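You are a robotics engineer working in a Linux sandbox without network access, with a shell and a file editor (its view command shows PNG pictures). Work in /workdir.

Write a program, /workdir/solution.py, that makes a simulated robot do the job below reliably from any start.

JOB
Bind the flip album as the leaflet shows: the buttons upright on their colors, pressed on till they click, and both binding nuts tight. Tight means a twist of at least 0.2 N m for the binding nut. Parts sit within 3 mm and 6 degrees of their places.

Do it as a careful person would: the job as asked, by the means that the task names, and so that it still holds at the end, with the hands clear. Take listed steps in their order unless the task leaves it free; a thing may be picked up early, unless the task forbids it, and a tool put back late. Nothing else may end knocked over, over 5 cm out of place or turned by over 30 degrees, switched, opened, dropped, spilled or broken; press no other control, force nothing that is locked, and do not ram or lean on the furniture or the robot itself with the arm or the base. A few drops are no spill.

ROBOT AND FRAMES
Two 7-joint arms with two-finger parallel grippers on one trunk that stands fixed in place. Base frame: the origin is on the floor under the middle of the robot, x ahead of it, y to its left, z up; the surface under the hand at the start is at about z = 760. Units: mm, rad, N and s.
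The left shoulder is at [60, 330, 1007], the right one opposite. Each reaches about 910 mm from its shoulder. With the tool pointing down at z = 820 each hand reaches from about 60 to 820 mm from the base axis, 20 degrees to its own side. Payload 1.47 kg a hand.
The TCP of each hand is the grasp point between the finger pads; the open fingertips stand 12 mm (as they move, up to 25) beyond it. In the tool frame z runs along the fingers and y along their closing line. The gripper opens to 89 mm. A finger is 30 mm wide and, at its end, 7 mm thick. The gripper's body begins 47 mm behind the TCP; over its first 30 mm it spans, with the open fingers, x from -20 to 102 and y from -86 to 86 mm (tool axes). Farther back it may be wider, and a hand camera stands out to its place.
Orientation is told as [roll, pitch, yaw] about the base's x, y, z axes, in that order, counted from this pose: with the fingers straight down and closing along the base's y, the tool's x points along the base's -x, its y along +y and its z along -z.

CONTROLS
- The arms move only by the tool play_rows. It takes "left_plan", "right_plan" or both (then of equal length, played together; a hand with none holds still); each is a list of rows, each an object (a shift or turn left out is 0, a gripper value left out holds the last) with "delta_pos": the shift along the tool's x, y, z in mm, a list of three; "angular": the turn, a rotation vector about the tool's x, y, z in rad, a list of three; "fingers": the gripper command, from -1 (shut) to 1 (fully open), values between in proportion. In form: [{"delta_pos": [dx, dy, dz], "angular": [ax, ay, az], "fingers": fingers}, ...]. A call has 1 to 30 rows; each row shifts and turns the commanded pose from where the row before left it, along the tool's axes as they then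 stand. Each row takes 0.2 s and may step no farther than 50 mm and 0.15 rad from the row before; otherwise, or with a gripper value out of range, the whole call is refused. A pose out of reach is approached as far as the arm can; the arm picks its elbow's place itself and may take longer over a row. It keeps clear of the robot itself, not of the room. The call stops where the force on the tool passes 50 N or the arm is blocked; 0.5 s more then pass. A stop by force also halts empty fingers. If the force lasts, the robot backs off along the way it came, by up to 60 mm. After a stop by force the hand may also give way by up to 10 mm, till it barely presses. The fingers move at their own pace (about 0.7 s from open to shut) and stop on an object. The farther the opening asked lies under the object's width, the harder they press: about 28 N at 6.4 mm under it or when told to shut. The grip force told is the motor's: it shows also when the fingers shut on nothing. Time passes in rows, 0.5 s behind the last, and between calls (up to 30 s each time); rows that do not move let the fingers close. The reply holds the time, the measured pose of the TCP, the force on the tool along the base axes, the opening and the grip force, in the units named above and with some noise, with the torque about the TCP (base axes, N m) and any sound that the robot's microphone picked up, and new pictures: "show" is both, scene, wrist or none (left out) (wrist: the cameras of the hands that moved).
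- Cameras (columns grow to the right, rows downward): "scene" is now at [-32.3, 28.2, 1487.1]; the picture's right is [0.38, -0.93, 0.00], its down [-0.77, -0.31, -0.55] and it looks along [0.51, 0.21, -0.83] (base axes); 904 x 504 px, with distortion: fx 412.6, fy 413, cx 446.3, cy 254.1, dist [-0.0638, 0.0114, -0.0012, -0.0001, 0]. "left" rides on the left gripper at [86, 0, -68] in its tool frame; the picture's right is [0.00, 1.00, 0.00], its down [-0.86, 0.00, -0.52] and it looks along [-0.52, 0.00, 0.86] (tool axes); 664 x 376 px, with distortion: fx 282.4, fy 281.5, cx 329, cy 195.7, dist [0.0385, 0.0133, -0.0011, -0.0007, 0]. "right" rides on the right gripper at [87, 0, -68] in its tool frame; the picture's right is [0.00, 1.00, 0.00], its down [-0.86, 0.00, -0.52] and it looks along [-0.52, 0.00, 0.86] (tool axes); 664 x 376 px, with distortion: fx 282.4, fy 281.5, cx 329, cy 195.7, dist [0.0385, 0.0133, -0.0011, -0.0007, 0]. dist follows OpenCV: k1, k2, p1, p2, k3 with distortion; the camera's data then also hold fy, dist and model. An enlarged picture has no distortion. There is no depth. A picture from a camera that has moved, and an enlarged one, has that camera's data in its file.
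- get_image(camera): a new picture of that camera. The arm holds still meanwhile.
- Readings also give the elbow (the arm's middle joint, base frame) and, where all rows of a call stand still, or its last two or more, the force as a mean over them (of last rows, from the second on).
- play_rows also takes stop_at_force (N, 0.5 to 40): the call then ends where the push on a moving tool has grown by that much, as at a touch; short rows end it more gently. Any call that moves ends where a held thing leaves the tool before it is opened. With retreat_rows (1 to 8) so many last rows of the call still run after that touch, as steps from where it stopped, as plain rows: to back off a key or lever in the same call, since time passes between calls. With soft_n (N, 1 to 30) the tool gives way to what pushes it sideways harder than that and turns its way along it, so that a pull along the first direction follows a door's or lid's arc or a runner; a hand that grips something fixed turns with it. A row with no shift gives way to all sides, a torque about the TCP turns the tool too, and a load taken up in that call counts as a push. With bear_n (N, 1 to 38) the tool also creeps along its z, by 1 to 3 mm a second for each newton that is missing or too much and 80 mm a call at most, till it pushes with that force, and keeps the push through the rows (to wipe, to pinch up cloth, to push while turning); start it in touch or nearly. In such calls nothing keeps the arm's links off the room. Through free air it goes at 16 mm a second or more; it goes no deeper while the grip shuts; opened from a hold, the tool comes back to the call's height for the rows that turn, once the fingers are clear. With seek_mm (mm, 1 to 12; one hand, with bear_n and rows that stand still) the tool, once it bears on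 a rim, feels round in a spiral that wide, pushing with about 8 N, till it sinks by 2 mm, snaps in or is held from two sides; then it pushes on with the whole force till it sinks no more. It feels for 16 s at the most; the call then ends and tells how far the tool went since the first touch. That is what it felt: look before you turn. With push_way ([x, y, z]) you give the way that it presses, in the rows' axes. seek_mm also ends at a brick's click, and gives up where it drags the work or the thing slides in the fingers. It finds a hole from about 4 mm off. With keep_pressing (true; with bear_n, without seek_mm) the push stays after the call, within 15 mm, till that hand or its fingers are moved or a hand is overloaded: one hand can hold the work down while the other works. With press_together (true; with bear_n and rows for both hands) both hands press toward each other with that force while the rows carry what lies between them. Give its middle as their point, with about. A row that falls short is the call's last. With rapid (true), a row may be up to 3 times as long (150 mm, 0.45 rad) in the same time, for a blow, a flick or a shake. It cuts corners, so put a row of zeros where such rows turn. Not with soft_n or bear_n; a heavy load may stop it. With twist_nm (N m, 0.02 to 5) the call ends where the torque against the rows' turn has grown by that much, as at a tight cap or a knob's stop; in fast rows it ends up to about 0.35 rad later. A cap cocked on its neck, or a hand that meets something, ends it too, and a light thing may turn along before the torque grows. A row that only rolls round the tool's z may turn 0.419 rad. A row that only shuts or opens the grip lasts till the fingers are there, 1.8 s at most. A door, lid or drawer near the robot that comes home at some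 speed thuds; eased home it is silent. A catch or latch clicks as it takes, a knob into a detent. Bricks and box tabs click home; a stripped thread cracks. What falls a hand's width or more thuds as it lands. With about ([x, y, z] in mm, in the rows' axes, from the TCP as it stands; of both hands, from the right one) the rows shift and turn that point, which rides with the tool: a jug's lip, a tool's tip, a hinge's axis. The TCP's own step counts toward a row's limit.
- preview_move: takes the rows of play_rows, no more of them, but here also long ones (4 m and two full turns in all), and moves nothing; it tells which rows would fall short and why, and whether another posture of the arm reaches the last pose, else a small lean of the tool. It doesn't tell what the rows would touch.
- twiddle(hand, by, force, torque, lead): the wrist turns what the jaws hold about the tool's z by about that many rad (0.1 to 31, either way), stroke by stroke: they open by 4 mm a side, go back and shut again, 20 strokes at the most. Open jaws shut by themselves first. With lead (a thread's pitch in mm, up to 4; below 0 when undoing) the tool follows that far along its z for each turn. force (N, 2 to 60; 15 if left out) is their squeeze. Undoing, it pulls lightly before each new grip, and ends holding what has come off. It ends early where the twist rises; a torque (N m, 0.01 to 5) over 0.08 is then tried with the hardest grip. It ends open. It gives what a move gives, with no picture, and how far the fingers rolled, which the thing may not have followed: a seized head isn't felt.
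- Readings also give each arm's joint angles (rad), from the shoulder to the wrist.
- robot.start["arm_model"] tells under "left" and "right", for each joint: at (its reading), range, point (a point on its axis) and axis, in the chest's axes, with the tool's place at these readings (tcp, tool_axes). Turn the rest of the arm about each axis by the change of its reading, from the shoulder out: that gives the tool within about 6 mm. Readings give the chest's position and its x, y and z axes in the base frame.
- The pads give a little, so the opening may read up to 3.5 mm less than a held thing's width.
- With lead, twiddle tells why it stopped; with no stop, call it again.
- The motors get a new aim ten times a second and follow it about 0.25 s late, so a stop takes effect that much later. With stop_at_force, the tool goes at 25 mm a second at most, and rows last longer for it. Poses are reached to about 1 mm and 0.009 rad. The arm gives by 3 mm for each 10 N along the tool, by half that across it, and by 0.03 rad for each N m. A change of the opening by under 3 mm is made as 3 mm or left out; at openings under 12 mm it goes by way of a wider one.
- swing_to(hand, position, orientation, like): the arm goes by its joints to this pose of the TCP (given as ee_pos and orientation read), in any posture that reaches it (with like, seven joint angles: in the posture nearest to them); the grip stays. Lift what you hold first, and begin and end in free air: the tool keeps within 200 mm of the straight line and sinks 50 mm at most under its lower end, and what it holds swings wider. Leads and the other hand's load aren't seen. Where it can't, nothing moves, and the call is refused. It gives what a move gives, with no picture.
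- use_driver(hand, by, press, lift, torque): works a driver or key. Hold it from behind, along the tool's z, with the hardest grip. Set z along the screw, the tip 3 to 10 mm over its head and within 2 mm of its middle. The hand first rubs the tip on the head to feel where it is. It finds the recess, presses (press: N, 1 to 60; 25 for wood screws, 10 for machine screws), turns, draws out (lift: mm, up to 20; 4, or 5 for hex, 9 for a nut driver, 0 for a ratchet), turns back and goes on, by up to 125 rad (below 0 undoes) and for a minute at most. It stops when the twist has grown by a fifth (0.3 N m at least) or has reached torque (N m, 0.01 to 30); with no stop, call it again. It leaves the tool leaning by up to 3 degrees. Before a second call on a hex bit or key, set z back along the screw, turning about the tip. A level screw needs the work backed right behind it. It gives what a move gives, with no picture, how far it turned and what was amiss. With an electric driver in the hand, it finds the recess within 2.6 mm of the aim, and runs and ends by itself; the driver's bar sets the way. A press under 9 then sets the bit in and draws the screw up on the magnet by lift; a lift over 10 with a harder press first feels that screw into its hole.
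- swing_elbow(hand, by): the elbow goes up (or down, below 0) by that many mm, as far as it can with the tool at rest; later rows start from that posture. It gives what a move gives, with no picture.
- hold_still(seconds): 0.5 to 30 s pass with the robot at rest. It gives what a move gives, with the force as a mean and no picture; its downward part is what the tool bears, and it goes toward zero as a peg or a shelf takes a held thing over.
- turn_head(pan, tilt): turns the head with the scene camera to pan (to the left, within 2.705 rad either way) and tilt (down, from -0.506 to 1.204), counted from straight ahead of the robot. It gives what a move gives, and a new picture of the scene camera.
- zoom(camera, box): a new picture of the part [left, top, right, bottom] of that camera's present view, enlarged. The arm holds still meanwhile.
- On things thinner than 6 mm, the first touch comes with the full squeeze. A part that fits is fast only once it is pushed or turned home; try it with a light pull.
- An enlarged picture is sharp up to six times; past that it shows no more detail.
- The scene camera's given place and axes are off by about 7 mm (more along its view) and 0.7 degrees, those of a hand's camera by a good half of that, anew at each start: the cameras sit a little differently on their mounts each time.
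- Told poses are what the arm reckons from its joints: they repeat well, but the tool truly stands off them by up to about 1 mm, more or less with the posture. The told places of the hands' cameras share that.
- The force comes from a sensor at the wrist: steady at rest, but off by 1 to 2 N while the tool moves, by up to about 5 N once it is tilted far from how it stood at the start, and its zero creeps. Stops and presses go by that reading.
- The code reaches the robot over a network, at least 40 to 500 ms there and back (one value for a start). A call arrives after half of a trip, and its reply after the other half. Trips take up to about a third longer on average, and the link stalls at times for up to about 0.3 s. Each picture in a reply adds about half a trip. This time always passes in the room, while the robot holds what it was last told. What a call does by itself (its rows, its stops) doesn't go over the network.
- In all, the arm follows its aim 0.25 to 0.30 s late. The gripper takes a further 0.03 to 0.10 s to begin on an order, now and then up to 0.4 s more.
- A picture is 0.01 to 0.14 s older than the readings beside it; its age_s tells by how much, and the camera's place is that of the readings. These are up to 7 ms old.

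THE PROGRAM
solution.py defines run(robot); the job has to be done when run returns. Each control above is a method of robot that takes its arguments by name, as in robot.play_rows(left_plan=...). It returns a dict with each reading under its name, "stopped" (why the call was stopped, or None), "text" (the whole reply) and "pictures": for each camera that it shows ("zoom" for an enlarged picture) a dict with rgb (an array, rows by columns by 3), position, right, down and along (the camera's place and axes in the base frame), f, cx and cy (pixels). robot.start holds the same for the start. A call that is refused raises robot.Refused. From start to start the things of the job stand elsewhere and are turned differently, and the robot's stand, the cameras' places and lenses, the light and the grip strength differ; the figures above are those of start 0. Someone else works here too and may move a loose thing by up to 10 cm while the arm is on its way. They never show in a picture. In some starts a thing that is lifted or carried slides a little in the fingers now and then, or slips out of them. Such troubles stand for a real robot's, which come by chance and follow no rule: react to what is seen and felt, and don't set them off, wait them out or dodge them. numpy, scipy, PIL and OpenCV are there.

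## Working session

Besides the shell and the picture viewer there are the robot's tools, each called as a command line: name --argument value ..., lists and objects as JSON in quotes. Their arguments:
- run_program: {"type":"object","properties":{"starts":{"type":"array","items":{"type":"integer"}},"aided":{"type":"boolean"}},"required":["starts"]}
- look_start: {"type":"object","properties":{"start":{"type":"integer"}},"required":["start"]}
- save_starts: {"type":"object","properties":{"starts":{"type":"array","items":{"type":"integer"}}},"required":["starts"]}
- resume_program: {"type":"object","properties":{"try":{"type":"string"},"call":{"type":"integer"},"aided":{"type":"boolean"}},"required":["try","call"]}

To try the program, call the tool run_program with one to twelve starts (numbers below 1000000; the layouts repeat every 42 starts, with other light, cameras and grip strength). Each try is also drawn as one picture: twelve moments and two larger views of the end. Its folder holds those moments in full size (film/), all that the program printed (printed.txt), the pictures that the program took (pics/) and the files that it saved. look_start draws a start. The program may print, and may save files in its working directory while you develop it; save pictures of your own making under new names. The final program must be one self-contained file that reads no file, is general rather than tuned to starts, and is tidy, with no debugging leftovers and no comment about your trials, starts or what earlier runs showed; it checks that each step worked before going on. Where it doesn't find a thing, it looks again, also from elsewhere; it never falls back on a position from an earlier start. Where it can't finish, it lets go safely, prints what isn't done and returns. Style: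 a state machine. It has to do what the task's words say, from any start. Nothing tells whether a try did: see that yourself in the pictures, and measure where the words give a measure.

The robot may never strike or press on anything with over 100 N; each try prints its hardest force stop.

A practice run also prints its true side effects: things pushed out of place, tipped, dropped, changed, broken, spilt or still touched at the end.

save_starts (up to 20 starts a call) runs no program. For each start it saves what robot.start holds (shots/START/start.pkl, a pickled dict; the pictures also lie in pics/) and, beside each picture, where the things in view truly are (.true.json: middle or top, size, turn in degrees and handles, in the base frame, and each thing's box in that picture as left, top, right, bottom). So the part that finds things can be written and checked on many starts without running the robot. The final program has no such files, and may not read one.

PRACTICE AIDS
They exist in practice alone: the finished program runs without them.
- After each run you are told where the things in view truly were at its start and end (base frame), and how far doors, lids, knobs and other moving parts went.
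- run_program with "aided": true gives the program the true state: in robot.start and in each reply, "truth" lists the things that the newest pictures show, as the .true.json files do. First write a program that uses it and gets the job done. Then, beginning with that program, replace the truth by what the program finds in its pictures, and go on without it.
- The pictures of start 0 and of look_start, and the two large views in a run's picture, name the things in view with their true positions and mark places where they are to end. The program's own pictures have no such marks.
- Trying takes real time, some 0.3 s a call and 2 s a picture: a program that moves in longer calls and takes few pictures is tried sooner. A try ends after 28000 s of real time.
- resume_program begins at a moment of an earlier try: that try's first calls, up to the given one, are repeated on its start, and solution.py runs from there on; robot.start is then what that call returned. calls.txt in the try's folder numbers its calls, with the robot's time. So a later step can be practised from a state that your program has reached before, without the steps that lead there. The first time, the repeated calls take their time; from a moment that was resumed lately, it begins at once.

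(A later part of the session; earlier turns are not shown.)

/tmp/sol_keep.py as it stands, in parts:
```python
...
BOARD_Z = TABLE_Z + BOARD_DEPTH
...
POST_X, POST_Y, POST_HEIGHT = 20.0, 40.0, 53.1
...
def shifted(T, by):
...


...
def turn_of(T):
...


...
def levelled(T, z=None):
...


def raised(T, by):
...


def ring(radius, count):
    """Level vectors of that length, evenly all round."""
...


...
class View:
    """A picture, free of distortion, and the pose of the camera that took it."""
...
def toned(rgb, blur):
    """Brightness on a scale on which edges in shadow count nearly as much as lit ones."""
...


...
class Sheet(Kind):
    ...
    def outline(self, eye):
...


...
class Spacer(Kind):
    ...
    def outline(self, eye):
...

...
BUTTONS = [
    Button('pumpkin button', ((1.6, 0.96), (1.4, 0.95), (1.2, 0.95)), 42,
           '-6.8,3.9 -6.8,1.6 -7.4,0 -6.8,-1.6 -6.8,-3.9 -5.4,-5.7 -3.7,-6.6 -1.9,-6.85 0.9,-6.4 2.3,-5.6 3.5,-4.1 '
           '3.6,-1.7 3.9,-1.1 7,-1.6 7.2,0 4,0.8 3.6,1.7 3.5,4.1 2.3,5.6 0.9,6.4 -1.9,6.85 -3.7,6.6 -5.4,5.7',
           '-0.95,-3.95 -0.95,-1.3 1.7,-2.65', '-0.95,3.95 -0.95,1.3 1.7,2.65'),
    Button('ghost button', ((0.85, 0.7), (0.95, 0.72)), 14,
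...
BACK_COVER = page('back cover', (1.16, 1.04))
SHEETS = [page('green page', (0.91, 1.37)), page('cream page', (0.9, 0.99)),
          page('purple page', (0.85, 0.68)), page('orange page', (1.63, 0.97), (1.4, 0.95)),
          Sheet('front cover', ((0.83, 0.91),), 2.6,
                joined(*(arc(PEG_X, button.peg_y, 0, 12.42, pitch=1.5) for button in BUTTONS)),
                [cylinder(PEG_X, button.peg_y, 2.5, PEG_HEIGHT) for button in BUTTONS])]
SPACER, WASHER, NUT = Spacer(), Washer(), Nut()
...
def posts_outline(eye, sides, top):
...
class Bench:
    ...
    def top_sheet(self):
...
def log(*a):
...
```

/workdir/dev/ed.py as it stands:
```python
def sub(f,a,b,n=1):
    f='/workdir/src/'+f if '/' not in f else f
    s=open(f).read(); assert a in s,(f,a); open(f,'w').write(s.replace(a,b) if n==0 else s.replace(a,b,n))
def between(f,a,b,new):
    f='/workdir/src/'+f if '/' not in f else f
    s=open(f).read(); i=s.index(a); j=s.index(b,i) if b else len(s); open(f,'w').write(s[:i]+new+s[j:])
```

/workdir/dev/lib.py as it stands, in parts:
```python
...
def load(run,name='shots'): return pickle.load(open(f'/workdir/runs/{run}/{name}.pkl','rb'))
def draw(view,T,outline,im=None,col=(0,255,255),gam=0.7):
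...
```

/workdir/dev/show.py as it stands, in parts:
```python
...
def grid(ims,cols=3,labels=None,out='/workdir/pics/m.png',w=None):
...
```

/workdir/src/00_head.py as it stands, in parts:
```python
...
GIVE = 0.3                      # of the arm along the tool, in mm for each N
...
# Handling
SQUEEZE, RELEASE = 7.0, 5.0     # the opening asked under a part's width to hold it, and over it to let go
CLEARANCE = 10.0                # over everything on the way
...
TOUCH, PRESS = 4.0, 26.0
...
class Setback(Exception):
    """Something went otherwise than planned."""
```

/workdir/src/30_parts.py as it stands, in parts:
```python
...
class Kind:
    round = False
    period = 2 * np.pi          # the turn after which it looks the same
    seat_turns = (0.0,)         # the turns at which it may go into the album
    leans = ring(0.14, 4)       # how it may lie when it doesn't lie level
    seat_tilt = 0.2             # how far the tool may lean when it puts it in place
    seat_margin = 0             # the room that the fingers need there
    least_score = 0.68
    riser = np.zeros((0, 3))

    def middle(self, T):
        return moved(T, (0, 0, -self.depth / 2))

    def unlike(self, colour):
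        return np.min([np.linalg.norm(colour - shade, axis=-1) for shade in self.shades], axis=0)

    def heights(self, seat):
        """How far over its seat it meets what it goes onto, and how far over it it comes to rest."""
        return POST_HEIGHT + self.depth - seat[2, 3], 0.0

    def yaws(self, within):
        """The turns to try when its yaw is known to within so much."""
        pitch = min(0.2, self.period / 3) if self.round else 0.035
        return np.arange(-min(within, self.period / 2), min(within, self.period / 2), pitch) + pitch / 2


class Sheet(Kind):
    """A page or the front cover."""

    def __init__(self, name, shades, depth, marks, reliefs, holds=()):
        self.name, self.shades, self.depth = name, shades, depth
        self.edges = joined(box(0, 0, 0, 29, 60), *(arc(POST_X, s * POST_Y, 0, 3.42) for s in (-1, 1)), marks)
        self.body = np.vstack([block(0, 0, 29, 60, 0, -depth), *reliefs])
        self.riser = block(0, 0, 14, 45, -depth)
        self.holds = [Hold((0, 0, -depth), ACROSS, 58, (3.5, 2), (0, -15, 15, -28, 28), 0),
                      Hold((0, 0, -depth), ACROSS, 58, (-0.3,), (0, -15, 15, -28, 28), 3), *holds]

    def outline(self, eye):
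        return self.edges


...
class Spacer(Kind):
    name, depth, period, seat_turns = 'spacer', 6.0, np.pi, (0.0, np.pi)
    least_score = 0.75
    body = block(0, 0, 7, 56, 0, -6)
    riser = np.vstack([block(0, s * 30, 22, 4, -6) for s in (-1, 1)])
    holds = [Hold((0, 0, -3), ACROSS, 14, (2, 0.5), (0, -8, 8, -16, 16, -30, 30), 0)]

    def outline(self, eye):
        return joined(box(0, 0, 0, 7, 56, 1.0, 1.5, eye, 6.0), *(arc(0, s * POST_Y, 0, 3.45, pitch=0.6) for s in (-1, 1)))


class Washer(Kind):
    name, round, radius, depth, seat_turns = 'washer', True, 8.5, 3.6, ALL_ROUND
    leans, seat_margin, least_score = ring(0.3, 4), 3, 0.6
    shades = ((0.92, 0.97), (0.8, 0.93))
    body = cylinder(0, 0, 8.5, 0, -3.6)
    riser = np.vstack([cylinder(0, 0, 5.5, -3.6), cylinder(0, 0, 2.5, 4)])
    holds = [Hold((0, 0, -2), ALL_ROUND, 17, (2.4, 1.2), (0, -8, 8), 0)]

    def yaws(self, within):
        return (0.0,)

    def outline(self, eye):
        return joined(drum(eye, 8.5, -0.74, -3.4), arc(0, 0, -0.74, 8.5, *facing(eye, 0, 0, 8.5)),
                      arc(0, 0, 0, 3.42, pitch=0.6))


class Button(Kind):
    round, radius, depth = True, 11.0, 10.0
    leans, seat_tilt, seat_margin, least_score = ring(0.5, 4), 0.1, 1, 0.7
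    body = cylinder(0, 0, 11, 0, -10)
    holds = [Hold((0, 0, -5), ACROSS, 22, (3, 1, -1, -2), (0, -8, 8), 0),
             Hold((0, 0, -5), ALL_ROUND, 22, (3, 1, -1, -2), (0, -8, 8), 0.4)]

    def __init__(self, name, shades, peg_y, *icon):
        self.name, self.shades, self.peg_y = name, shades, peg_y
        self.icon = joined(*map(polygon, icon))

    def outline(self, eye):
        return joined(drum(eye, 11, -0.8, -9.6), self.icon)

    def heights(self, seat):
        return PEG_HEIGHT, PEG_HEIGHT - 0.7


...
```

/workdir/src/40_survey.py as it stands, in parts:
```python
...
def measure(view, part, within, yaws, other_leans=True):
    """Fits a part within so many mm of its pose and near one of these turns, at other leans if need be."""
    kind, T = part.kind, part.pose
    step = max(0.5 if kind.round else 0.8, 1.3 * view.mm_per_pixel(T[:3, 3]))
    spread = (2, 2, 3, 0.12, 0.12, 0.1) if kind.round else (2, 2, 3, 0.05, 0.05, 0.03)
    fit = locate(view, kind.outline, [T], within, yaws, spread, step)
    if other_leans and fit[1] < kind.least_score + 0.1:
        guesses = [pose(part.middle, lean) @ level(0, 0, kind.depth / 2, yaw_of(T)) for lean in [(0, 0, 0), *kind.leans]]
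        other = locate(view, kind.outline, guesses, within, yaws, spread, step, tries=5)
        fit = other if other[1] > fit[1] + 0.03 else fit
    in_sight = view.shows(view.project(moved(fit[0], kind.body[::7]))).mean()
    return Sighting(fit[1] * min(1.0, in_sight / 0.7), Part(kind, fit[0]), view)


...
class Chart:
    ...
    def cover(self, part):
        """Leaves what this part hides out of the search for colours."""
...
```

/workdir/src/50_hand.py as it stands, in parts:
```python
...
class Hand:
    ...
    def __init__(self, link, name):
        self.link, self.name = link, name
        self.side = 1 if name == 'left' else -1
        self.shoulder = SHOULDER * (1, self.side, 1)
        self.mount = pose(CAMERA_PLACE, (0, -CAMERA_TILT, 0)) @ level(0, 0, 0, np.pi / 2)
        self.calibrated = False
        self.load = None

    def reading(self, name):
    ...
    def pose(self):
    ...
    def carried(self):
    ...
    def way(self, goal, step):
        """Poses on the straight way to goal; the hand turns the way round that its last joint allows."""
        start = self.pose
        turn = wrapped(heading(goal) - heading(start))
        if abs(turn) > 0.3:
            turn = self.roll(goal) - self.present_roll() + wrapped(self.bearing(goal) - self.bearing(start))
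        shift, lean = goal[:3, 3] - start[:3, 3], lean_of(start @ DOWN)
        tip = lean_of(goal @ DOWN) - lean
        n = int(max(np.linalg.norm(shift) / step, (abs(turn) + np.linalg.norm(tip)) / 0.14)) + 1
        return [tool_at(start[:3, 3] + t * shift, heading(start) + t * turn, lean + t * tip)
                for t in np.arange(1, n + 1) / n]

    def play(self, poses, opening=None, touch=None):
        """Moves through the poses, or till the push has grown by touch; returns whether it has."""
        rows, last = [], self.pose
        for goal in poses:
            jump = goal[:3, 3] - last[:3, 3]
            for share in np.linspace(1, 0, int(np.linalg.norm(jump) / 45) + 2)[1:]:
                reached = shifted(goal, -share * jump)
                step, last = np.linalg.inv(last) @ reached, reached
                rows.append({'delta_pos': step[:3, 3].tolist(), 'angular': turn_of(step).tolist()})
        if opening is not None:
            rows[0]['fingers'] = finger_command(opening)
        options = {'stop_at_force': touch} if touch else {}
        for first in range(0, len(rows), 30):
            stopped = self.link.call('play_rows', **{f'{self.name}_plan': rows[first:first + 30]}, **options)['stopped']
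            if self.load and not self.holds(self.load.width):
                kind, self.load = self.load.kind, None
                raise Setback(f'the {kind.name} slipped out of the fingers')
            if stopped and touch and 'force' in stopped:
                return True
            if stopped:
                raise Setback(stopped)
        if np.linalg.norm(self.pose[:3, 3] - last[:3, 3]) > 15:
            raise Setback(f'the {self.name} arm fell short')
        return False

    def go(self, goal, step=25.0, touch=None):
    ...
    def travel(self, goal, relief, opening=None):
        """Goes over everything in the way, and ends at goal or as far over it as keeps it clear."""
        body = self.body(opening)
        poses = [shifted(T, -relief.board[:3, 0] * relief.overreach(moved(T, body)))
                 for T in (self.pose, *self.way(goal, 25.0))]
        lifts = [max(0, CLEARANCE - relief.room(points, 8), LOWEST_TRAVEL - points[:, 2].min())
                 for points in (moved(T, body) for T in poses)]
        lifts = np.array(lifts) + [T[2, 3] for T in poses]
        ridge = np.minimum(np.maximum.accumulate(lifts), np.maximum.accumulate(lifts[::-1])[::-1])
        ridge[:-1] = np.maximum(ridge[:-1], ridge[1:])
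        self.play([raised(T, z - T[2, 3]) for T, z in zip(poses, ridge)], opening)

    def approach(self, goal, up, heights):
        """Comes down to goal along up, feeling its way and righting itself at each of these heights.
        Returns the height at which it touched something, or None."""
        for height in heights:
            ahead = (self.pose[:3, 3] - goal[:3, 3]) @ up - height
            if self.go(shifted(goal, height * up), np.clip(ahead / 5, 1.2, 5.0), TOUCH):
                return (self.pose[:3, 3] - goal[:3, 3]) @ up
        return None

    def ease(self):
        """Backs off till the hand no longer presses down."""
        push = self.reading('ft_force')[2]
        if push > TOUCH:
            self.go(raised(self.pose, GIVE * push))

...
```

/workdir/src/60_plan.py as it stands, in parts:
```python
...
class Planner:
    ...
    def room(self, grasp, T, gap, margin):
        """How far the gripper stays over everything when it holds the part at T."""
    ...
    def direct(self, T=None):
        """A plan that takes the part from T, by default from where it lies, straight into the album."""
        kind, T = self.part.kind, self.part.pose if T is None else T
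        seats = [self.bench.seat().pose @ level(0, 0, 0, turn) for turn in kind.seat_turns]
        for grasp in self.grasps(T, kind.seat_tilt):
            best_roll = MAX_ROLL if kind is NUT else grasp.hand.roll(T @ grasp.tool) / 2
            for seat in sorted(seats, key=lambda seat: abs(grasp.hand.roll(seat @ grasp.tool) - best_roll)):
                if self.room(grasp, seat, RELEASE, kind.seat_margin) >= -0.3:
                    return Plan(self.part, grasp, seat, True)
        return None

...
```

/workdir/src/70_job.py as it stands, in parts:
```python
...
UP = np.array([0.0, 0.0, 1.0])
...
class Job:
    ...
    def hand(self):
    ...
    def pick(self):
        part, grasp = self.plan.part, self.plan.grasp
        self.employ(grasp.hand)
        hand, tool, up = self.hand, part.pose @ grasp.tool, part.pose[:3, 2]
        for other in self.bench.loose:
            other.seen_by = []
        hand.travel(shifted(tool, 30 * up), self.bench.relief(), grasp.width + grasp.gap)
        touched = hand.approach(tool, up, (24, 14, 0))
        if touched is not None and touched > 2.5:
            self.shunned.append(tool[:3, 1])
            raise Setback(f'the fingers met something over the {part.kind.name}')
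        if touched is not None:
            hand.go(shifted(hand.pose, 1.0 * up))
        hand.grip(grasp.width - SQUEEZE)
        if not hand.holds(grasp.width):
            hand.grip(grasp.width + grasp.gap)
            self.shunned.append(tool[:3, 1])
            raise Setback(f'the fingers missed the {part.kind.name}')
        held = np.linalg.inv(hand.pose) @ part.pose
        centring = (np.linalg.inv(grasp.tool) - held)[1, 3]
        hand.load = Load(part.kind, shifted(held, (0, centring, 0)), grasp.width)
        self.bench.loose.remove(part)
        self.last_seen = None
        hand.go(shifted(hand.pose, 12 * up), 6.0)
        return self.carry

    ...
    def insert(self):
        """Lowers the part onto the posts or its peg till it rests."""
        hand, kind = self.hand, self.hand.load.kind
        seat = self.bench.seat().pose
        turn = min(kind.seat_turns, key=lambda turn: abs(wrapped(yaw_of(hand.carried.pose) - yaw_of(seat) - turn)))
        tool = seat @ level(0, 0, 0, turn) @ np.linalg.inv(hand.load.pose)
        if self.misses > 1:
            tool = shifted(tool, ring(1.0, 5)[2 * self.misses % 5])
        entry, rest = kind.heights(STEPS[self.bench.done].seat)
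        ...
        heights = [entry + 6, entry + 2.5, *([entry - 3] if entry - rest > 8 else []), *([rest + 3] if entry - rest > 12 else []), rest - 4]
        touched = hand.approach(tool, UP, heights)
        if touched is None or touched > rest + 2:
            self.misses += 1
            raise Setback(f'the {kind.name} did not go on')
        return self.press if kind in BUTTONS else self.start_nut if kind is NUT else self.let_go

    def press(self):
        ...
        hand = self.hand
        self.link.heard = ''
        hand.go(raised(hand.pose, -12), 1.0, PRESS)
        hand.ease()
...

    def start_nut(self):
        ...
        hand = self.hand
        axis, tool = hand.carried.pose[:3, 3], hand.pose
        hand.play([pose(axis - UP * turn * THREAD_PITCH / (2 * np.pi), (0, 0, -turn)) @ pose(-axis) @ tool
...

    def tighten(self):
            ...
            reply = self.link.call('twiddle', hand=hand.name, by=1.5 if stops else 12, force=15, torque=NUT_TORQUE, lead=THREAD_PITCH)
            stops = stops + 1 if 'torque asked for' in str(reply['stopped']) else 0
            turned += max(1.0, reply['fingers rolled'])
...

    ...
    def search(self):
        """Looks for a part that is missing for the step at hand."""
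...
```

```bash
cd /workdir && PYTHONPATH=dev python - <<'E'
from ed import *
f='50_hand.py'
sub(f,'''        self.calibrated = False
''','''        self.calibrated = False
        self.aim = self.pose    # where the tool should stand, given what it was last told
''')
sub(f,"        start = self.pose\n","        start = self.aim\n")
sub(f,"rows, last = [], self.pose","rows, last = [], self.aim")
sub(f,'''**options)['stopped']
''','''**options)['stopped']
            self.aim = self.pose
''')
sub(f,'''        if np.linalg.norm(self.pose[:3, 3] - last[:3, 3]) > 15:
            raise Setback(f'the {self.name} arm fell short')
''','''        miss = np.linalg.inv(last) @ self.pose
        if np.linalg.norm(miss[:3, 3]) > 15:
            raise Setback(f'the {self.name} arm fell short')
        if np.linalg.norm(miss[:3, 3]) < 2.5 and np.linalg.norm(turn_of(miss)) < 0.02:
            self.aim = last @ pose(0.4 * miss[:3, 3], 0.3 * turn_of(miss))
''')
sub(f,"for T in (self.pose, *self.way(goal, 25.0))]","for T in (self.aim, *self.way(goal, 25.0))]")
sub(f,"    def approach(self, goal, up, heights):","    def approach(self, goal, up, heights, touch=TOUCH):")
sub(f,"np.clip(ahead / 5, 1.2, 5.0), TOUCH):","np.clip(ahead / 5, 1.2, 5.0), touch):")
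sub(f,"self.go(raised(self.pose, GIVE * push))","self.go(raised(self.aim, GIVE * push))")
f='70_job.py'
sub(f,"hand.go(shifted(hand.pose,","hand.go(shifted(hand.aim,",0)
sub(f,"hand.go(raised(hand.pose,","hand.go(raised(hand.aim,",0)
sub(f,"axis, tool = hand.carried.pose[:3, 3], hand.pose","axis, tool = hand.carried.pose[:3, 3], hand.aim")
sub(f,"            stops = stops + 1","            hand.aim = hand.pose\n            stops = stops + 1")
sub(f,'''        touched = hand.approach(tool, UP, heights)
''','''        touched = hand.approach(tool, UP, heights)
        for force in (1.5 * TOUCH, 2 * TOUCH, 2.5 * TOUCH):
            if touched is not None and rest + 2 < touched < entry - 1.5:
                straight = raised(hand.aim, -touched)
                touched = hand.approach(straight, UP, [height for height in heights if height < touched - 1], force)
''')
sub('00_head.py','SQUEEZE, RELEASE = 7.0, 5.0','SQUEEZE, RELEASE = 7.0, 4.0')
sub('60_plan.py','self.room(grasp, seat, RELEASE, kind.seat_margin) >= -0.3','self.room(grasp, seat, 1, kind.seat_margin) >= -0.5')
f='30_parts.py'
sub(f,"    least_score = 0.68\n","    least_score = 0.68\n    spread = (2, 2, 3, 0.12, 0.12, 0.1)  # how far a fit may shift and turn it\n")
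sub(f,'''    """A page or the front cover."""
''','''    """A page or the front cover."""
    spread = (2, 2, 3, 0.05, 0.05, 0.03)
''')
sub(f,"    least_score = 0.75\n","    least_score, spread = 0.75, (2, 2, 3, 0.05, 0.008, 0.03)\n")
sub(f,"ring(0.3, 4), 3, 0.6","ring(0.3, 4), 4, 0.6")
sub(f,"ring(0.5, 4), 0.1, 1, 0.7","ring(0.5, 4), 0.1, 2, 0.7")
f='40_survey.py'
sub(f,"    spread = (2, 2, 3, 0.12, 0.12, 0.1) if kind.round else (2, 2, 3, 0.05, 0.05, 0.03)\n","")
sub(f,"within, yaws, spread, step)\n    if other","within, yaws, kind.spread, step)\n    if other")
sub(f,"within, yaws, spread, step, tries=5)","within, yaws, kind.spread, step, tries=5)")
E
./build.sh; cat > dev/sum.py <<'E'
import sys,glob,re
run=sys.argv[1]
for d in sorted(glob.glob(f'/workdir/runs/{run}_start*'),key=lambda d:int(d.split('start')[-1])):
    try: L=open(d+'/log.txt').read().split('\n')
    except Exception: print(d,'no log'); continue
    step=0; out=[]
    for l in L:
        m=re.search(r' step (-?\d+)',l)
        if m: step=int(m[1])
        if 'SETBACK' in l: out.append(f"{l.split()[0]}/{step}:{l.split('SETBACK')[1][:60]}")
        if 'Error' in l: out.append(l[:100])
    print(d.split('_')[-1],[l.strip() for l in L if ' END' in l],len(out),' |'.join(out[:int(sys.argv[2]) if len(sys.argv)>2 else 8]))
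E
```

```text
(no output)
```

run_program --starts '[0,5,13]' --aided true

```text
start 0: the program ran to its end; ended at 406 s after 264 calls; force stops 0; side effects: none; picture: runs/018_start0/film.png
truly, at the start (base frame, mm): spacer strip middle [387.0, -140.0, 778.0], turned -90.0 degrees; green album page middle [423.0, 345.0, 779.0], turned -90.0 degrees; spacer strip middle [431.0, -140.0, 778.0], turned -90.0 degrees; cream album page middle [527.0, 500.0, 779.0], turned -90.0 degrees; spacer strip middle [475.0, -140.0, 778.0], turned -90.0 degrees; purple album page middle [423.0, 15.0, 779.0], turned -90.0 degrees; spacer strip middle [519.0, -140.0, 778.0], turned -90.0 degrees; orange album page middle [423.0, 500.0, 779.0], turned -90.0 degrees; spacer strip middle [563.0, -140.0, 778.0], turned -90.0 degrees; album front cover middle [527.0, 345.0, 778.0], turned -90.0 degrees; washer middle [395.0, 210.0, 776.0], turned -90.0 degrees; washer middle [395.0, 150.0, 776.0], turned -90.0 degrees; pumpkin button middle [354.0, 18.0, 769.0], turned -111.0 degrees; ghost button middle [606.0, 75.0, 765.0], turned 5.0 degrees; cat button middle [552.0, -6.0, 771.0], turned 70.0 degrees; bat button middle [584.0, 306.0, 771.0], turned 86.0 degrees
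truly, at the end (base frame, mm): spacer strip middle [387.0, -140.0, 778.0], turned -90.0 degrees; green album page middle [475.0, 179.0, 791.0], turned -90.0 degrees; spacer strip middle [495.0, 179.0, 800.0], turned -90.0 degrees; cream album page middle [475.0, 179.0, 799.0], turned -90.0 degrees; spacer strip middle [495.0, 179.0, 784.0], turned -90.0 degrees; purple album page middle [475.0, 179.0, 807.0], turned -90.0 degrees; spacer strip middle [495.0, 179.0, 792.0], turned -90.0 degrees; orange album page middle [477.0, 30.0, 770.0], turned -90.0 degrees; spacer strip middle [495.0, 179.0, 808.0], turned -90.0 degrees; album front cover middle [527.0, 345.0, 778.0], turned -90.0 degrees; washer middle [395.0, 210.0, 776.0], turned -90.0 degrees; washer middle [395.0, 150.0, 776.0], turned -90.0 degrees; pumpkin button middle [354.0, 18.0, 769.0], turned -111.0 degrees; ghost button middle [606.0, 75.0, 765.0], turned 5.0 degrees; cat button middle [552.0, -6.0, 771.0], turned 70.0 degrees; bat button middle [584.0, 306.0, 771.0], turned 86.0 degrees
Setback: the purple page did not go on.
Setback: the album does not show clearly.
Setback: the album does not show clearly.
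Setback: the album does not show clearly.
Setback: the album does not show clearly.
Setback: the album does not show clearly.
Setback: the orange page did not go on.
Setback: the orange page did not go on.
Setback: the album does not show clearly.
Setback: the album does not show clearly.
Setback: the orange page did not go on.
Setback: the orange page did not go on.
Setback: the orange page did not go on.
Setback: the album does not show clearly.
Not done: orange page, spacer, front cover, pumpkin button, ghost button, cat button, bat button, washer, washer, nut, nut

start 5: the program ran to its end; ended at 274 s after 167 calls; force stops 0; side effects: none; picture: runs/018_start5/film.png
truly, at the start (base frame, mm): spacer strip middle [537.0, -240.0, 778.0], turned -90.0 degrees; green album page middle [573.0, 245.0, 779.0], turned -90.0 degrees; spacer strip middle [581.0, -240.0, 778.0], turned -90.0 degrees; cream album page middle [677.0, 400.0, 779.0], turned -90.0 degrees; spacer strip middle [625.0, -240.0, 778.0], turned -90.0 degrees; purple album page middle [573.0, -85.0, 779.0], turned -90.0 degrees; spacer strip middle [669.0, -240.0, 778.0], turned -90.0 degrees; orange album page middle [573.0, 400.0, 779.0], turned -90.0 degrees; spacer strip middle [713.0, -240.0, 778.0], turned -90.0 degrees; album front cover middle [677.0, 245.0, 778.0], turned -90.0 degrees; washer middle [545.0, 110.0, 776.0], turned -90.0 degrees; washer middle [545.0, 50.0, 776.0], turned -90.0 degrees; pumpkin button middle [503.0, -193.0, 768.0], turned -24.0 degrees; ghost button middle [725.0, 3.0, 771.0], turned 40.0 degrees; cat button middle [632.0, -36.0, 771.0], turned -51.0 degrees; bat button middle [755.0, -300.0, 765.0], turned -137.0 degrees
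truly, at the end (base frame, mm): spacer strip middle [537.0, -240.0, 778.0], turned -90.0 degrees; green album page middle [620.0, 87.0, 812.0], turned -104.0 degrees; spacer strip middle [581.0, -240.0, 778.0], turned -90.0 degrees; cream album page middle [677.0, 400.0, 779.0], turned -90.0 degrees; spacer strip middle [625.0, -240.0, 778.0], turned -90.0 degrees; purple album page middle [573.0, -85.0, 779.0], turned -90.0 degrees; orange album page middle [573.0, 400.0, 779.0], turned -90.0 degrees; spacer strip middle [713.0, -240.0, 778.0], turned -90.0 degrees; album front cover middle [677.0, 245.0, 778.0], turned -90.0 degrees; washer middle [545.0, 110.0, 776.0], turned -90.0 degrees; washer middle [545.0, 50.0, 776.0], turned -90.0 degrees; pumpkin button middle [502.0, -193.0, 768.0], turned -24.0 degrees; ghost button middle [725.0, 3.0, 771.0], turned 40.0 degrees; cat button middle [632.0, -36.0, 771.0], turned -51.0 degrees; bat button middle [755.0, -300.0, 765.0], turned -137.0 degrees; binding nut middle [711.0, -85.0, 775.0], turned -174.0 degrees
Setback: the fingers missed the spacer.
Setback: the album does not show clearly.
Setback: the album does not show clearly.
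Setback: the album does not show clearly.
Setback: the album does not show clearly.
Setback: the green page did not go on.
Setback: the green page did not go on.
Setback: the green page did not go on.
Setback: the green page slipped out of the fingers.
Setback: the green page is nowhere to be seen.
Setback: the green page is nowhere to be seen.
Not done: green page, spacer, cream page, spacer, purple page, spacer, orange page, spacer, front cover, pumpkin button, ghost button, cat button, bat button, washer, washer, nut, nut

start 13: the program ran to its end; ended at 394 s after 260 calls; force stops 0; side effects: none; picture: runs/018_start13/film.png
truly, at the start (base frame, mm): spacer strip middle [537.0, -190.0, 778.0], turned -90.0 degrees; green album page middle [573.0, 295.0, 779.0], turned -90.0 degrees; spacer strip middle [581.0, -190.0, 778.0], turned -90.0 degrees; cream album page middle [677.0, 450.0, 779.0], turned -90.0 degrees; spacer strip middle [625.0, -190.0, 778.0], turned -90.0 degrees; purple album page middle [573.0, -35.0, 779.0], turned -90.0 degrees; spacer strip middle [669.0, -190.0, 778.0], turned -90.0 degrees; orange album page middle [573.0, 450.0, 779.0], turned -90.0 degrees; spacer strip middle [713.0, -190.0, 778.0], turned -90.0 degrees; album front cover middle [677.0, 295.0, 778.0], turned -90.0 degrees; washer middle [545.0, 160.0, 776.0], turned -90.0 degrees; washer middle [545.0, 100.0, 776.0], turned -90.0 degrees; pumpkin button middle [502.0, 200.0, 768.0], turned 111.0 degrees; ghost button middle [665.0, -46.0, 771.0], turned -105.0 degrees; cat button middle [557.0, 61.0, 771.0], turned -39.0 degrees; bat button middle [504.0, -186.0, 769.0], turned 167.0 degrees
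truly, at the end (base frame, mm): spacer strip middle [536.0, -190.0, 778.0], turned -89.0 degrees; green album page middle [627.0, 130.0, 792.0], turned -90.0 degrees; spacer strip middle [581.0, -190.0, 778.0], turned -90.0 degrees; cream album page middle [677.0, 450.0, 779.0], turned -90.0 degrees; spacer strip middle [574.0, 145.0, 769.0], turned -90.0 degrees; purple album page middle [570.0, -36.0, 779.0], turned -88.0 degrees; spacer strip middle [647.0, 131.0, 786.0], turned 90.0 degrees; orange album page middle [573.0, 450.0, 779.0], turned -90.0 degrees; spacer strip middle [713.0, -190.0, 778.0], turned -90.0 degrees; album front cover middle [677.0, 295.0, 778.0], turned -90.0 degrees; washer middle [545.0, 160.0, 776.0], turned -90.0 degrees; washer middle [545.0, 100.0, 776.0], turned -90.0 degrees; pumpkin button middle [502.0, 200.0, 768.0], turned 111.0 degrees; ghost button middle [665.0, -46.0, 771.0], turned -105.0 degrees; cat button middle [557.0, 61.0, 771.0], turned -39.0 degrees; bat button middle [503.0, -186.0, 769.0], turned 167.0 degrees
Setback: the spacer slipped out of the fingers.
Setback: the spacer did not go on.
Setback: the spacer did not go on.
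Setback: the spacer did not go on.
Setback: the spacer did not go on.
Setback: the spacer did not go on.
Setback: the spacer did not go on.
Setback: the spacer did not go on.
Setback: the spacer did not go on.
Setback: the spacer did not go on.
Setback: the spacer did not go on.
Setback: the spacer did not go on.
Setback: the spacer did not go on.
Setback: the spacer did not go on.
Setback: the spacer did not go on.
Not done: spacer, cream page, spacer, purple page, spacer, orange page, spacer, front cover, pumpkin button, ghost button, cat button, bat button, washer, washer, nut, nut
```

```bash
cd /workdir && cat > dev/sv.py <<'E'
"""sv.py run ids... : draw kept views"""
from lib import *
KINDS={k.name:k for k in [BACK_COVER,*SHEETS,*BUTTONS,SPACER,WASHER,NUT]}
def views(run): return pickle.load(open(f'/workdir/runs/{run}/views.pkl','rb'))
def mk(d):
    v=View.__new__(View); v.rgb=cv2.imdecode(d['jpg'],1); v.hidden=cv2.imdecode(d['hidden'],0); v.camera=d['camera']; v.f=d['f']; v.centre=d['centre']
    v.size=np.array(v.rgb.shape[1::-1]); v.tone=toned(v.rgb,1.0); return v
def bench_of(d):
    b=Bench(levelled(d['album'],BOARD_Z)); b.album=d['album']; b.done=d['done']; return b
def picture(d,T=None):
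    v=mk(d); T=d['T'][1] if T is None else T
    if d['kind']=='album':
        b=bench_of(d); b.album=T; s=b.top_sheet()
        im=draw(v,s.pose,lambda _,e:s.kind.edges); im=draw(v,T,lambda _,e:posts_outline(e,(1,-1),POST_HEIGHT),im,(255,0,0))
    elif d['kind']=='chart': im=(255*(v.rgb/255.)**0.7).astype(np.uint8)
    else: im=draw(v,T,lambda _,e:KINDS[d['kind']].outline(e))
    im[(v.hidden>0)&(cv2.erode(v.hidden,np.ones((3,3)))==0)]=(255,0,255)
    return im
if __name__=='__main__':
    ims=[]
    for a in sys.argv[1:]:
        if '_' in a: V=views(a)
        else: ims.append(picture(V[int(a)]))
    grid(ims,2)
E
grep -h "album#" runs/018_start0/log.txt | cut -c1-150;  grep -h "album#" runs/018_start5/log.txt | cut -c1-150; cat dev/show.py
```

```text
   27.5    album#4 [0.79, 0.49, 0.95] shift [ 4.53 -3.37 -0.02] [475.06 179.65 780.78] yaw -0.0 lean [0. 0.]
   47.5    album#7 [0.74, 0.46, 0.83] shift [-0.36 -0.31 -0.52] [474.69 179.34 780.28] yaw -0.1 lean [0. 0.]
   80.4    album#11 [0.49, 0.69, 0.87] shift [-0.44  0.01  0.47] [474.25 179.35 780.75] yaw -0.1 lean [0. 0.]
  116.2    album#15 [0.87, 0.47, 0.84] shift [ 0.28  0.03 -0.16] [474.53 179.38 780.59] yaw 0.0 lean [0. 0.]
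  153.2    album#19 [0.61, 0.36, 0.86] shift [-0.81 -0.61 -0.09] [473.72 178.77 780.5 ] yaw -0.3 lean [0. 0.]
  190.6    album#23 [0.78, 0.48, 0.83] shift [0.71 0.73 0.1 ] [474.42 179.5  780.6 ] yaw -0.0 lean [0. 0.]
  222.6    album#27 [0.47, 0.42, 0.33] shift [ 0.43 -1.27 -0.02] [474.85 178.23 780.59] yaw -1.3 lean [0. 0.]
  233.4    album#29 [0.56, 0.36, 0.88] shift [-0.94  0.31 -0.12] [473.91 178.53 780.47] yaw -0.4 lean [0. 0.]
  271.6    album#33 [0.85, 0.61, 0.8] shift [ 0.35  0.91 -0.06] [474.26 179.44 780.4 ] yaw -0.0 lean [0. 0.]
  306.0    album#37 [0.45, 0.39] shift [0. 0. 0.] [474.26 179.44 780.4 ] yaw -0.0 lean [0. 0.]
  308.1    album#39 [0.44, 0.29] shift [0. 0. 0.] [474.26 179.44 780.4 ] yaw -0.0 lean [0. 0.]
  310.3    album#41 [0.42, 0.25] shift [0. 0. 0.] [474.26 179.44 780.4 ] yaw -0.0 lean [0. 0.]
  312.4    album#43 [0.44, 0.28] shift [0. 0. 0.] [474.26 179.44 780.4 ] yaw -0.0 lean [0. 0.]
  314.4    album#45 [0.42, 0.29] shift [0. 0. 0.] [474.26 179.44 780.4 ] yaw -0.0 lean [0. 0.]
  316.5    album#47 [0.5, 0.4, 0.73] shift [ 1.28  0.08 -0.27] [475.54 179.52 780.13] yaw -1.1 lean [0. 0.]
  327.3    album#49 [0.63, 0.38, 0.86] shift [-1.09 -1.6   0.48] [474.45 177.92 780.61] yaw -0.2 lean [0. 0.]
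  338.3    album#51 [0.41, 0.36] shift [0. 0. 0.] [474.45 177.92 780.61] yaw -0.2 lean [0. 0.]
  340.3    album#53 [0.43, 0.37] shift [0. 0. 0.] [474.45 177.92 780.61] yaw -0.2 lean [0. 0.]
  342.6    album#55 [0.62, 0.35, 0.88] shift [0.17 1.02 0.02] [474.61 178.94 780.63] yaw -0.1 lean [0. 0.]
  359.9    album#57 [0.46, 0.3, 0.45] shift [ 1.39 -1.15  1.33] [476.   177.79 781.96] yaw -1.2 lean [0. 0.]
  379.1    album#59 [0.58, 0.28, 0.86] shift [-1.1   0.68 -1.11] [474.9  178.47 780.85] yaw -0.2 lean [0. 0.]
  390.3    album#61 [0.43, 0.35] shift [0. 0. 0.] [474.9  178.47 780.85] yaw -0.2 lean [0. 0.]
   27.2    album#4 [0.67, 0.48, 0.85] shift [-5.38 -5.38  1.33] [624.9   78.31 782.13] yaw 0.0 lean [0. 0.]
   83.9    album#8 [0.75, 0.38, 0.9] shift [ 0.75  1.85 -0.57] [625.65  80.16 780.23] yaw 0.3 lean [0. 0.]
  124.2    album#12 [0.42, 0.42] shift [0. 0. 0.] [625.65  80.16 780.23] yaw 0.3 lean [0. 0.]
  126.2    album#14 [0.42, 0.36] shift [0. 0. 0.] [625.65  80.16 780.23] yaw 0.3 lean [0. 0.]
  128.2    album#16 [0.42, 0.43] shift [0. 0. 0.] [625.65  80.16 780.23] yaw 0.3 lean [0. 0.]
  130.1    album#18 [0.4, 0.38] shift [0. 0. 0.] [625.65  80.16 780.23] yaw 0.3 lean [0. 0.]
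  132.1    album#20 [0.46, 0.43, 0.34] shift [-0.23 -1.34  1.47] [625.41  78.82 781.71] yaw -0.9 lean [0. 0.]
  143.6    album#22 [0.51, 0.4, 0.72] shift [-1.82  0.72  1.57] [623.59  79.55 783.28] yaw -1.0 lean [0. 0.]
  161.6    album#24 [0.58, 0.34, 0.72] shift [-1.02 -1.02  0.29] [622.57  78.53 783.57] yaw -1.4 lean [0. 0.]
  175.8    album#26 [0.66, 0.46, 0.63] shift [-0.12 -0.08  0.31] [622.45  78.44 783.89] yaw -1.1 lean [0. 0.]
import sys,pickle,numpy as np
from PIL import Image,ImageDraw
def grid(ims,cols=3,labels=None,out='/workdir/pics/m.png',w=None):
    ims=[Image.fromarray(i) for i in ims]
    if w: ims=[i.resize((w,int(i.height*w/i.width)),Image.LANCZOS) for i in ims]
    W=max(i.width for i in ims);H=max(i.height for i in ims)
    M=Image.new('RGB',(W*cols,H*((len(ims)+cols-1)//cols)))
    for k,i in enumerate(ims):
        if labels: ImageDraw.Draw(i).text((3,3),str(labels[k]),fill=(0,255,255))
        M.paste(i,((k%cols)*W,(k//cols)*H))
    M.save(out)
if __name__=='__main__':
    sh=pickle.load(open(f'/workdir/runs/{sys.argv[1]}/shots.pkl','rb'))
    idx=[int(a) for a in sys.argv[3:]]
    grid([sh[i][1]['rgb'] for i in idx],int(sys.argv[2]),idx)
```

```bash
cd /workdir/dev && python sv.py 018_start0 7 27 37 49 018_start5 12 22
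```

```text
(no output)
```

View /workdir/pics/m.png

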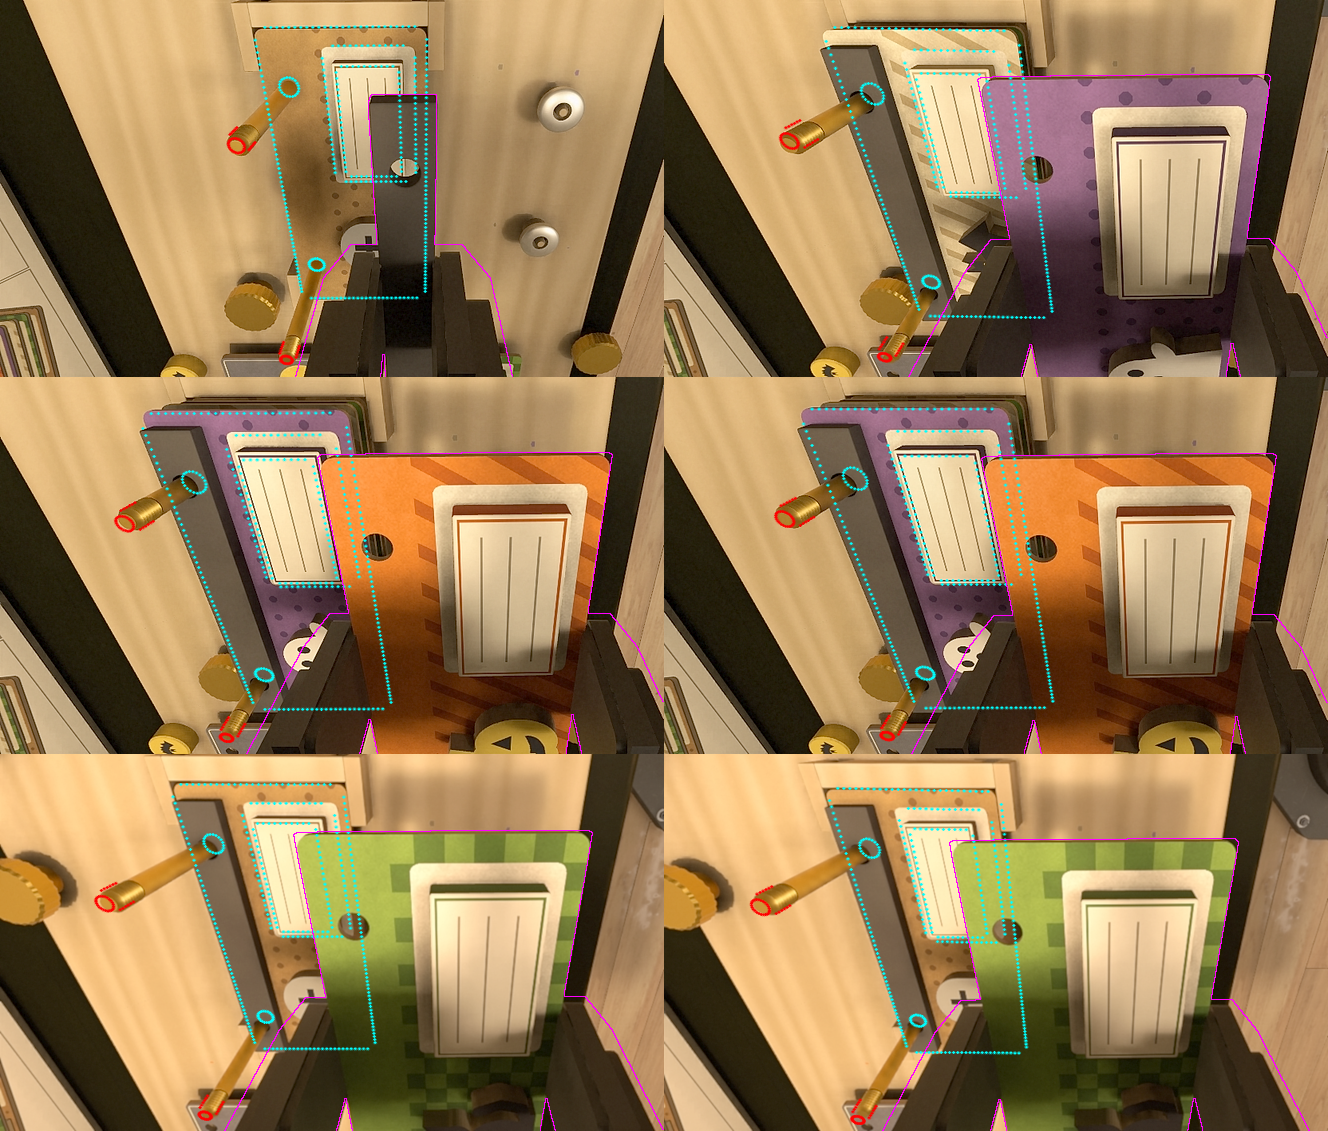

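```bash
cd /workdir && cat > dev/lg.sh <<'E'
#!/bin/bash
# lg.sh run t0 t1 [width]
awk -v a=$2 -v b=$3 '$1>=a && $1<=b' /workdir/runs/$1/log.txt | sed 's/  */ /g; s/\[ /[/g; s/ \]/]/g; s/stopped in row \([0-9]*\) ([a-z]* hand): the force on the tool changed.*/TOUCH r\1/; s/ play / /; s/ (after call/ (c/' | cut -c1-${4:-190}
E
chmod +x dev/lg.sh; dev/lg.sh 018_start5 27 75; grep -n SETBACK runs/018_start13/log.txt | head -3
```

```text
 27.2 c16 l 3 [630.3 103.7 916.9] [-0. -0. 1.57] F [0.1 -0.4 0.] w 70.0 0.0 
 27.2 album#4 [0.67, 0.48, 0.85] shift [-5.38 -5.38 1.33] [624.9 78.31 782.13] yaw 0.0 lean [0. 0.]
 27.2 CHOOSE step 0 (c 17)
 27.2 plan spacer right binds gap 12 w 14 G [0. 4.37 21.03] yaw 90.0 lean [-10.3 0.] tool [661.52 -243.22 802.03] yaw 88.2 lean [-10.3 0.3] goal [644.9 78.31 786.8] yaw -180.0 lean [0. 0.] c
 27.2 LOOK step 0 (c 17)
 33.1 c18 l 23 [328.7 540.2 1058.9] [0. 0.01 2.61] F [0.6 -0.3 0.] w 70.0 0.1 
 38.3 c19 r 21 [594.6 -171.4 895.4] [-0. -0. -1.57] F [-0.2 0. 0.4] w 88.7 0.0 
 39.2 c20 r 1 [594.1 -171.3 895.4] [-0. 0. -1.57] F [-0.6 0. 0.1] w 88.7 0.0 
 40.9 c22 r 1 [594.1 -171.4 895.4] [-0. 0. -1.57] F [-0.5 0.1 0.1] w 50.0 0.1 
 42.5 c24 r 1 [594.1 -171.4 895.4] [-0. 0. -1.57] F [-0.4 0. 0.] w 20.1 0.0 
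 48.9 c26 r 24 [662.5 -227.2 891.2] [-0. 0. 1.54] F [-0.2 0.1 0.5] w 70.0 0.0 
 48.9 measure#5 spacer 0.94 shift [8.64 5.92 -1.05] turn [-0.36 -0.21 1.58] [670.02 -241.67 779.95] yaw -0.2 lean [-0.4 -0.2] | err [1.03 -1.69 -1.05] true yaw -90.0 tilt 0
 48.9 CHOOSE step 0 (c 27)
 48.9 plan spacer right binds gap 12 w 14 G [0. 9.93 20.71] yaw 90.0 lean [-4.6 0.] tool [670. -232.15 801.71] yaw 89.8 lean [-4.6 0.] goal [644.9 78.31 786.8] yaw -180.0 lean [0. 0.] cpu 0.
 48.9 PICK step 0 (c 27)
 51.4 c28 r 4 [669.8 -231.9 831.5] [0. 0.08 1.57] F [-0.1 -0.3 0.2] w 25.5 0.0 
 53.2 c29 r 5 4.0 [669.8 -231.8 826.5] [0. 0.09 1.57] F [-0.4 0. 0.1] w 25.5 0.2 
 54.9 c30 r 5 4.0 [669.4 -231.8 815.8] [0. 0.07 1.57] F [-0.5 0. 0.3] w 25.5 0.0 
 56.6 c31 r 5 4.0 [669.3 -232. 801.5] [0. 0.08 1.57] F [-0.3 -0.1 0.4] w 25.5 0.0 
 62.4 c32 r 1 [671.4 -232. 806.1] [-0. 0.08 1.57] F [-0.8 -0.3 6.4] w 9.9 4.5 
 64.0 c33 r 1 [671.4 -231.8 806.3] [-0. 0.08 1.57] F [-0.4 -0.2 0.] w 25.5 0.1 
 64.0 !! SETBACK the fingers missed the spacer
 64.0 RECOVER step 0 (c 33)
 65.5 c34 r 3 [669.9 -232.3 822.9] [-0. 0.08 1.57] F [-0.5 -0.2 0.2] w 25.5 0.1 
 65.5 CHOOSE step 0 (c 34)
 65.5 plan spacer right binds gap 12 w 14 G [0. 9.93 20.71] yaw 90.0 lean [-4.6 0.] tool [670. -232.15 801.71] yaw 89.8 lean [-4.6 0.] goal [644.9 78.31 786.8] yaw -180.0 lean [0. 0.] cpu 0.
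 65.5 LOOK step 0 (c 34)
 67.2 c35 r 4 [669.7 -221.8 890.9] [0. 0. 1.57] F [-0.3 -0.2 0.2] w 69.7 0.0 
 67.2 measure#6 spacer 0.93 shift [-0.83 0.73 -0.78] turn [-0.89 0.08 1.9] [669.13 -241.35 780.22] yaw 1.7 lean [-0.9 0.1] | err [1.12 -1.39 -0.78] true yaw -88.0 tilt 0
 67.2 CHOOSE step 0 (c 36)
 67.2 plan spacer right binds gap 12 w 14 G [0. 9.93 20.71] yaw 90.0 lean [-4.6 0.] tool [668.84 -231.71 801.71] yaw 91.7 lean [-4.6 -0.1] goal [644.9 78.31 786.8] yaw -180.0 lean [0. 0.] cp
 67.2 PICK step 0 (c 36)
 69.7 c37 r 4 [668.9 -232. 831.3] [0. 0.08 1.6] F [-0.2 0.1 0.] w 25.8 0.0 
 71.5 c38 r 5 4.0 [669. -231.7 824.8] [0. 0.08 1.6] F [-0.3 0. 0.2] w 25.8 0.1 
 73.4 c39 r 6 4.0 [669.2 -231.7 816.2] [0. 0.08 1.6] F [-0.5 -0.2 0.4] w 25.8 0.0 
34:   39.1 !! SETBACK the spacer slipped out of the fingers
95:  124.0 !! SETBACK the spacer did not go on
197:  241.5 !! SETBACK the spacer did not go on
```

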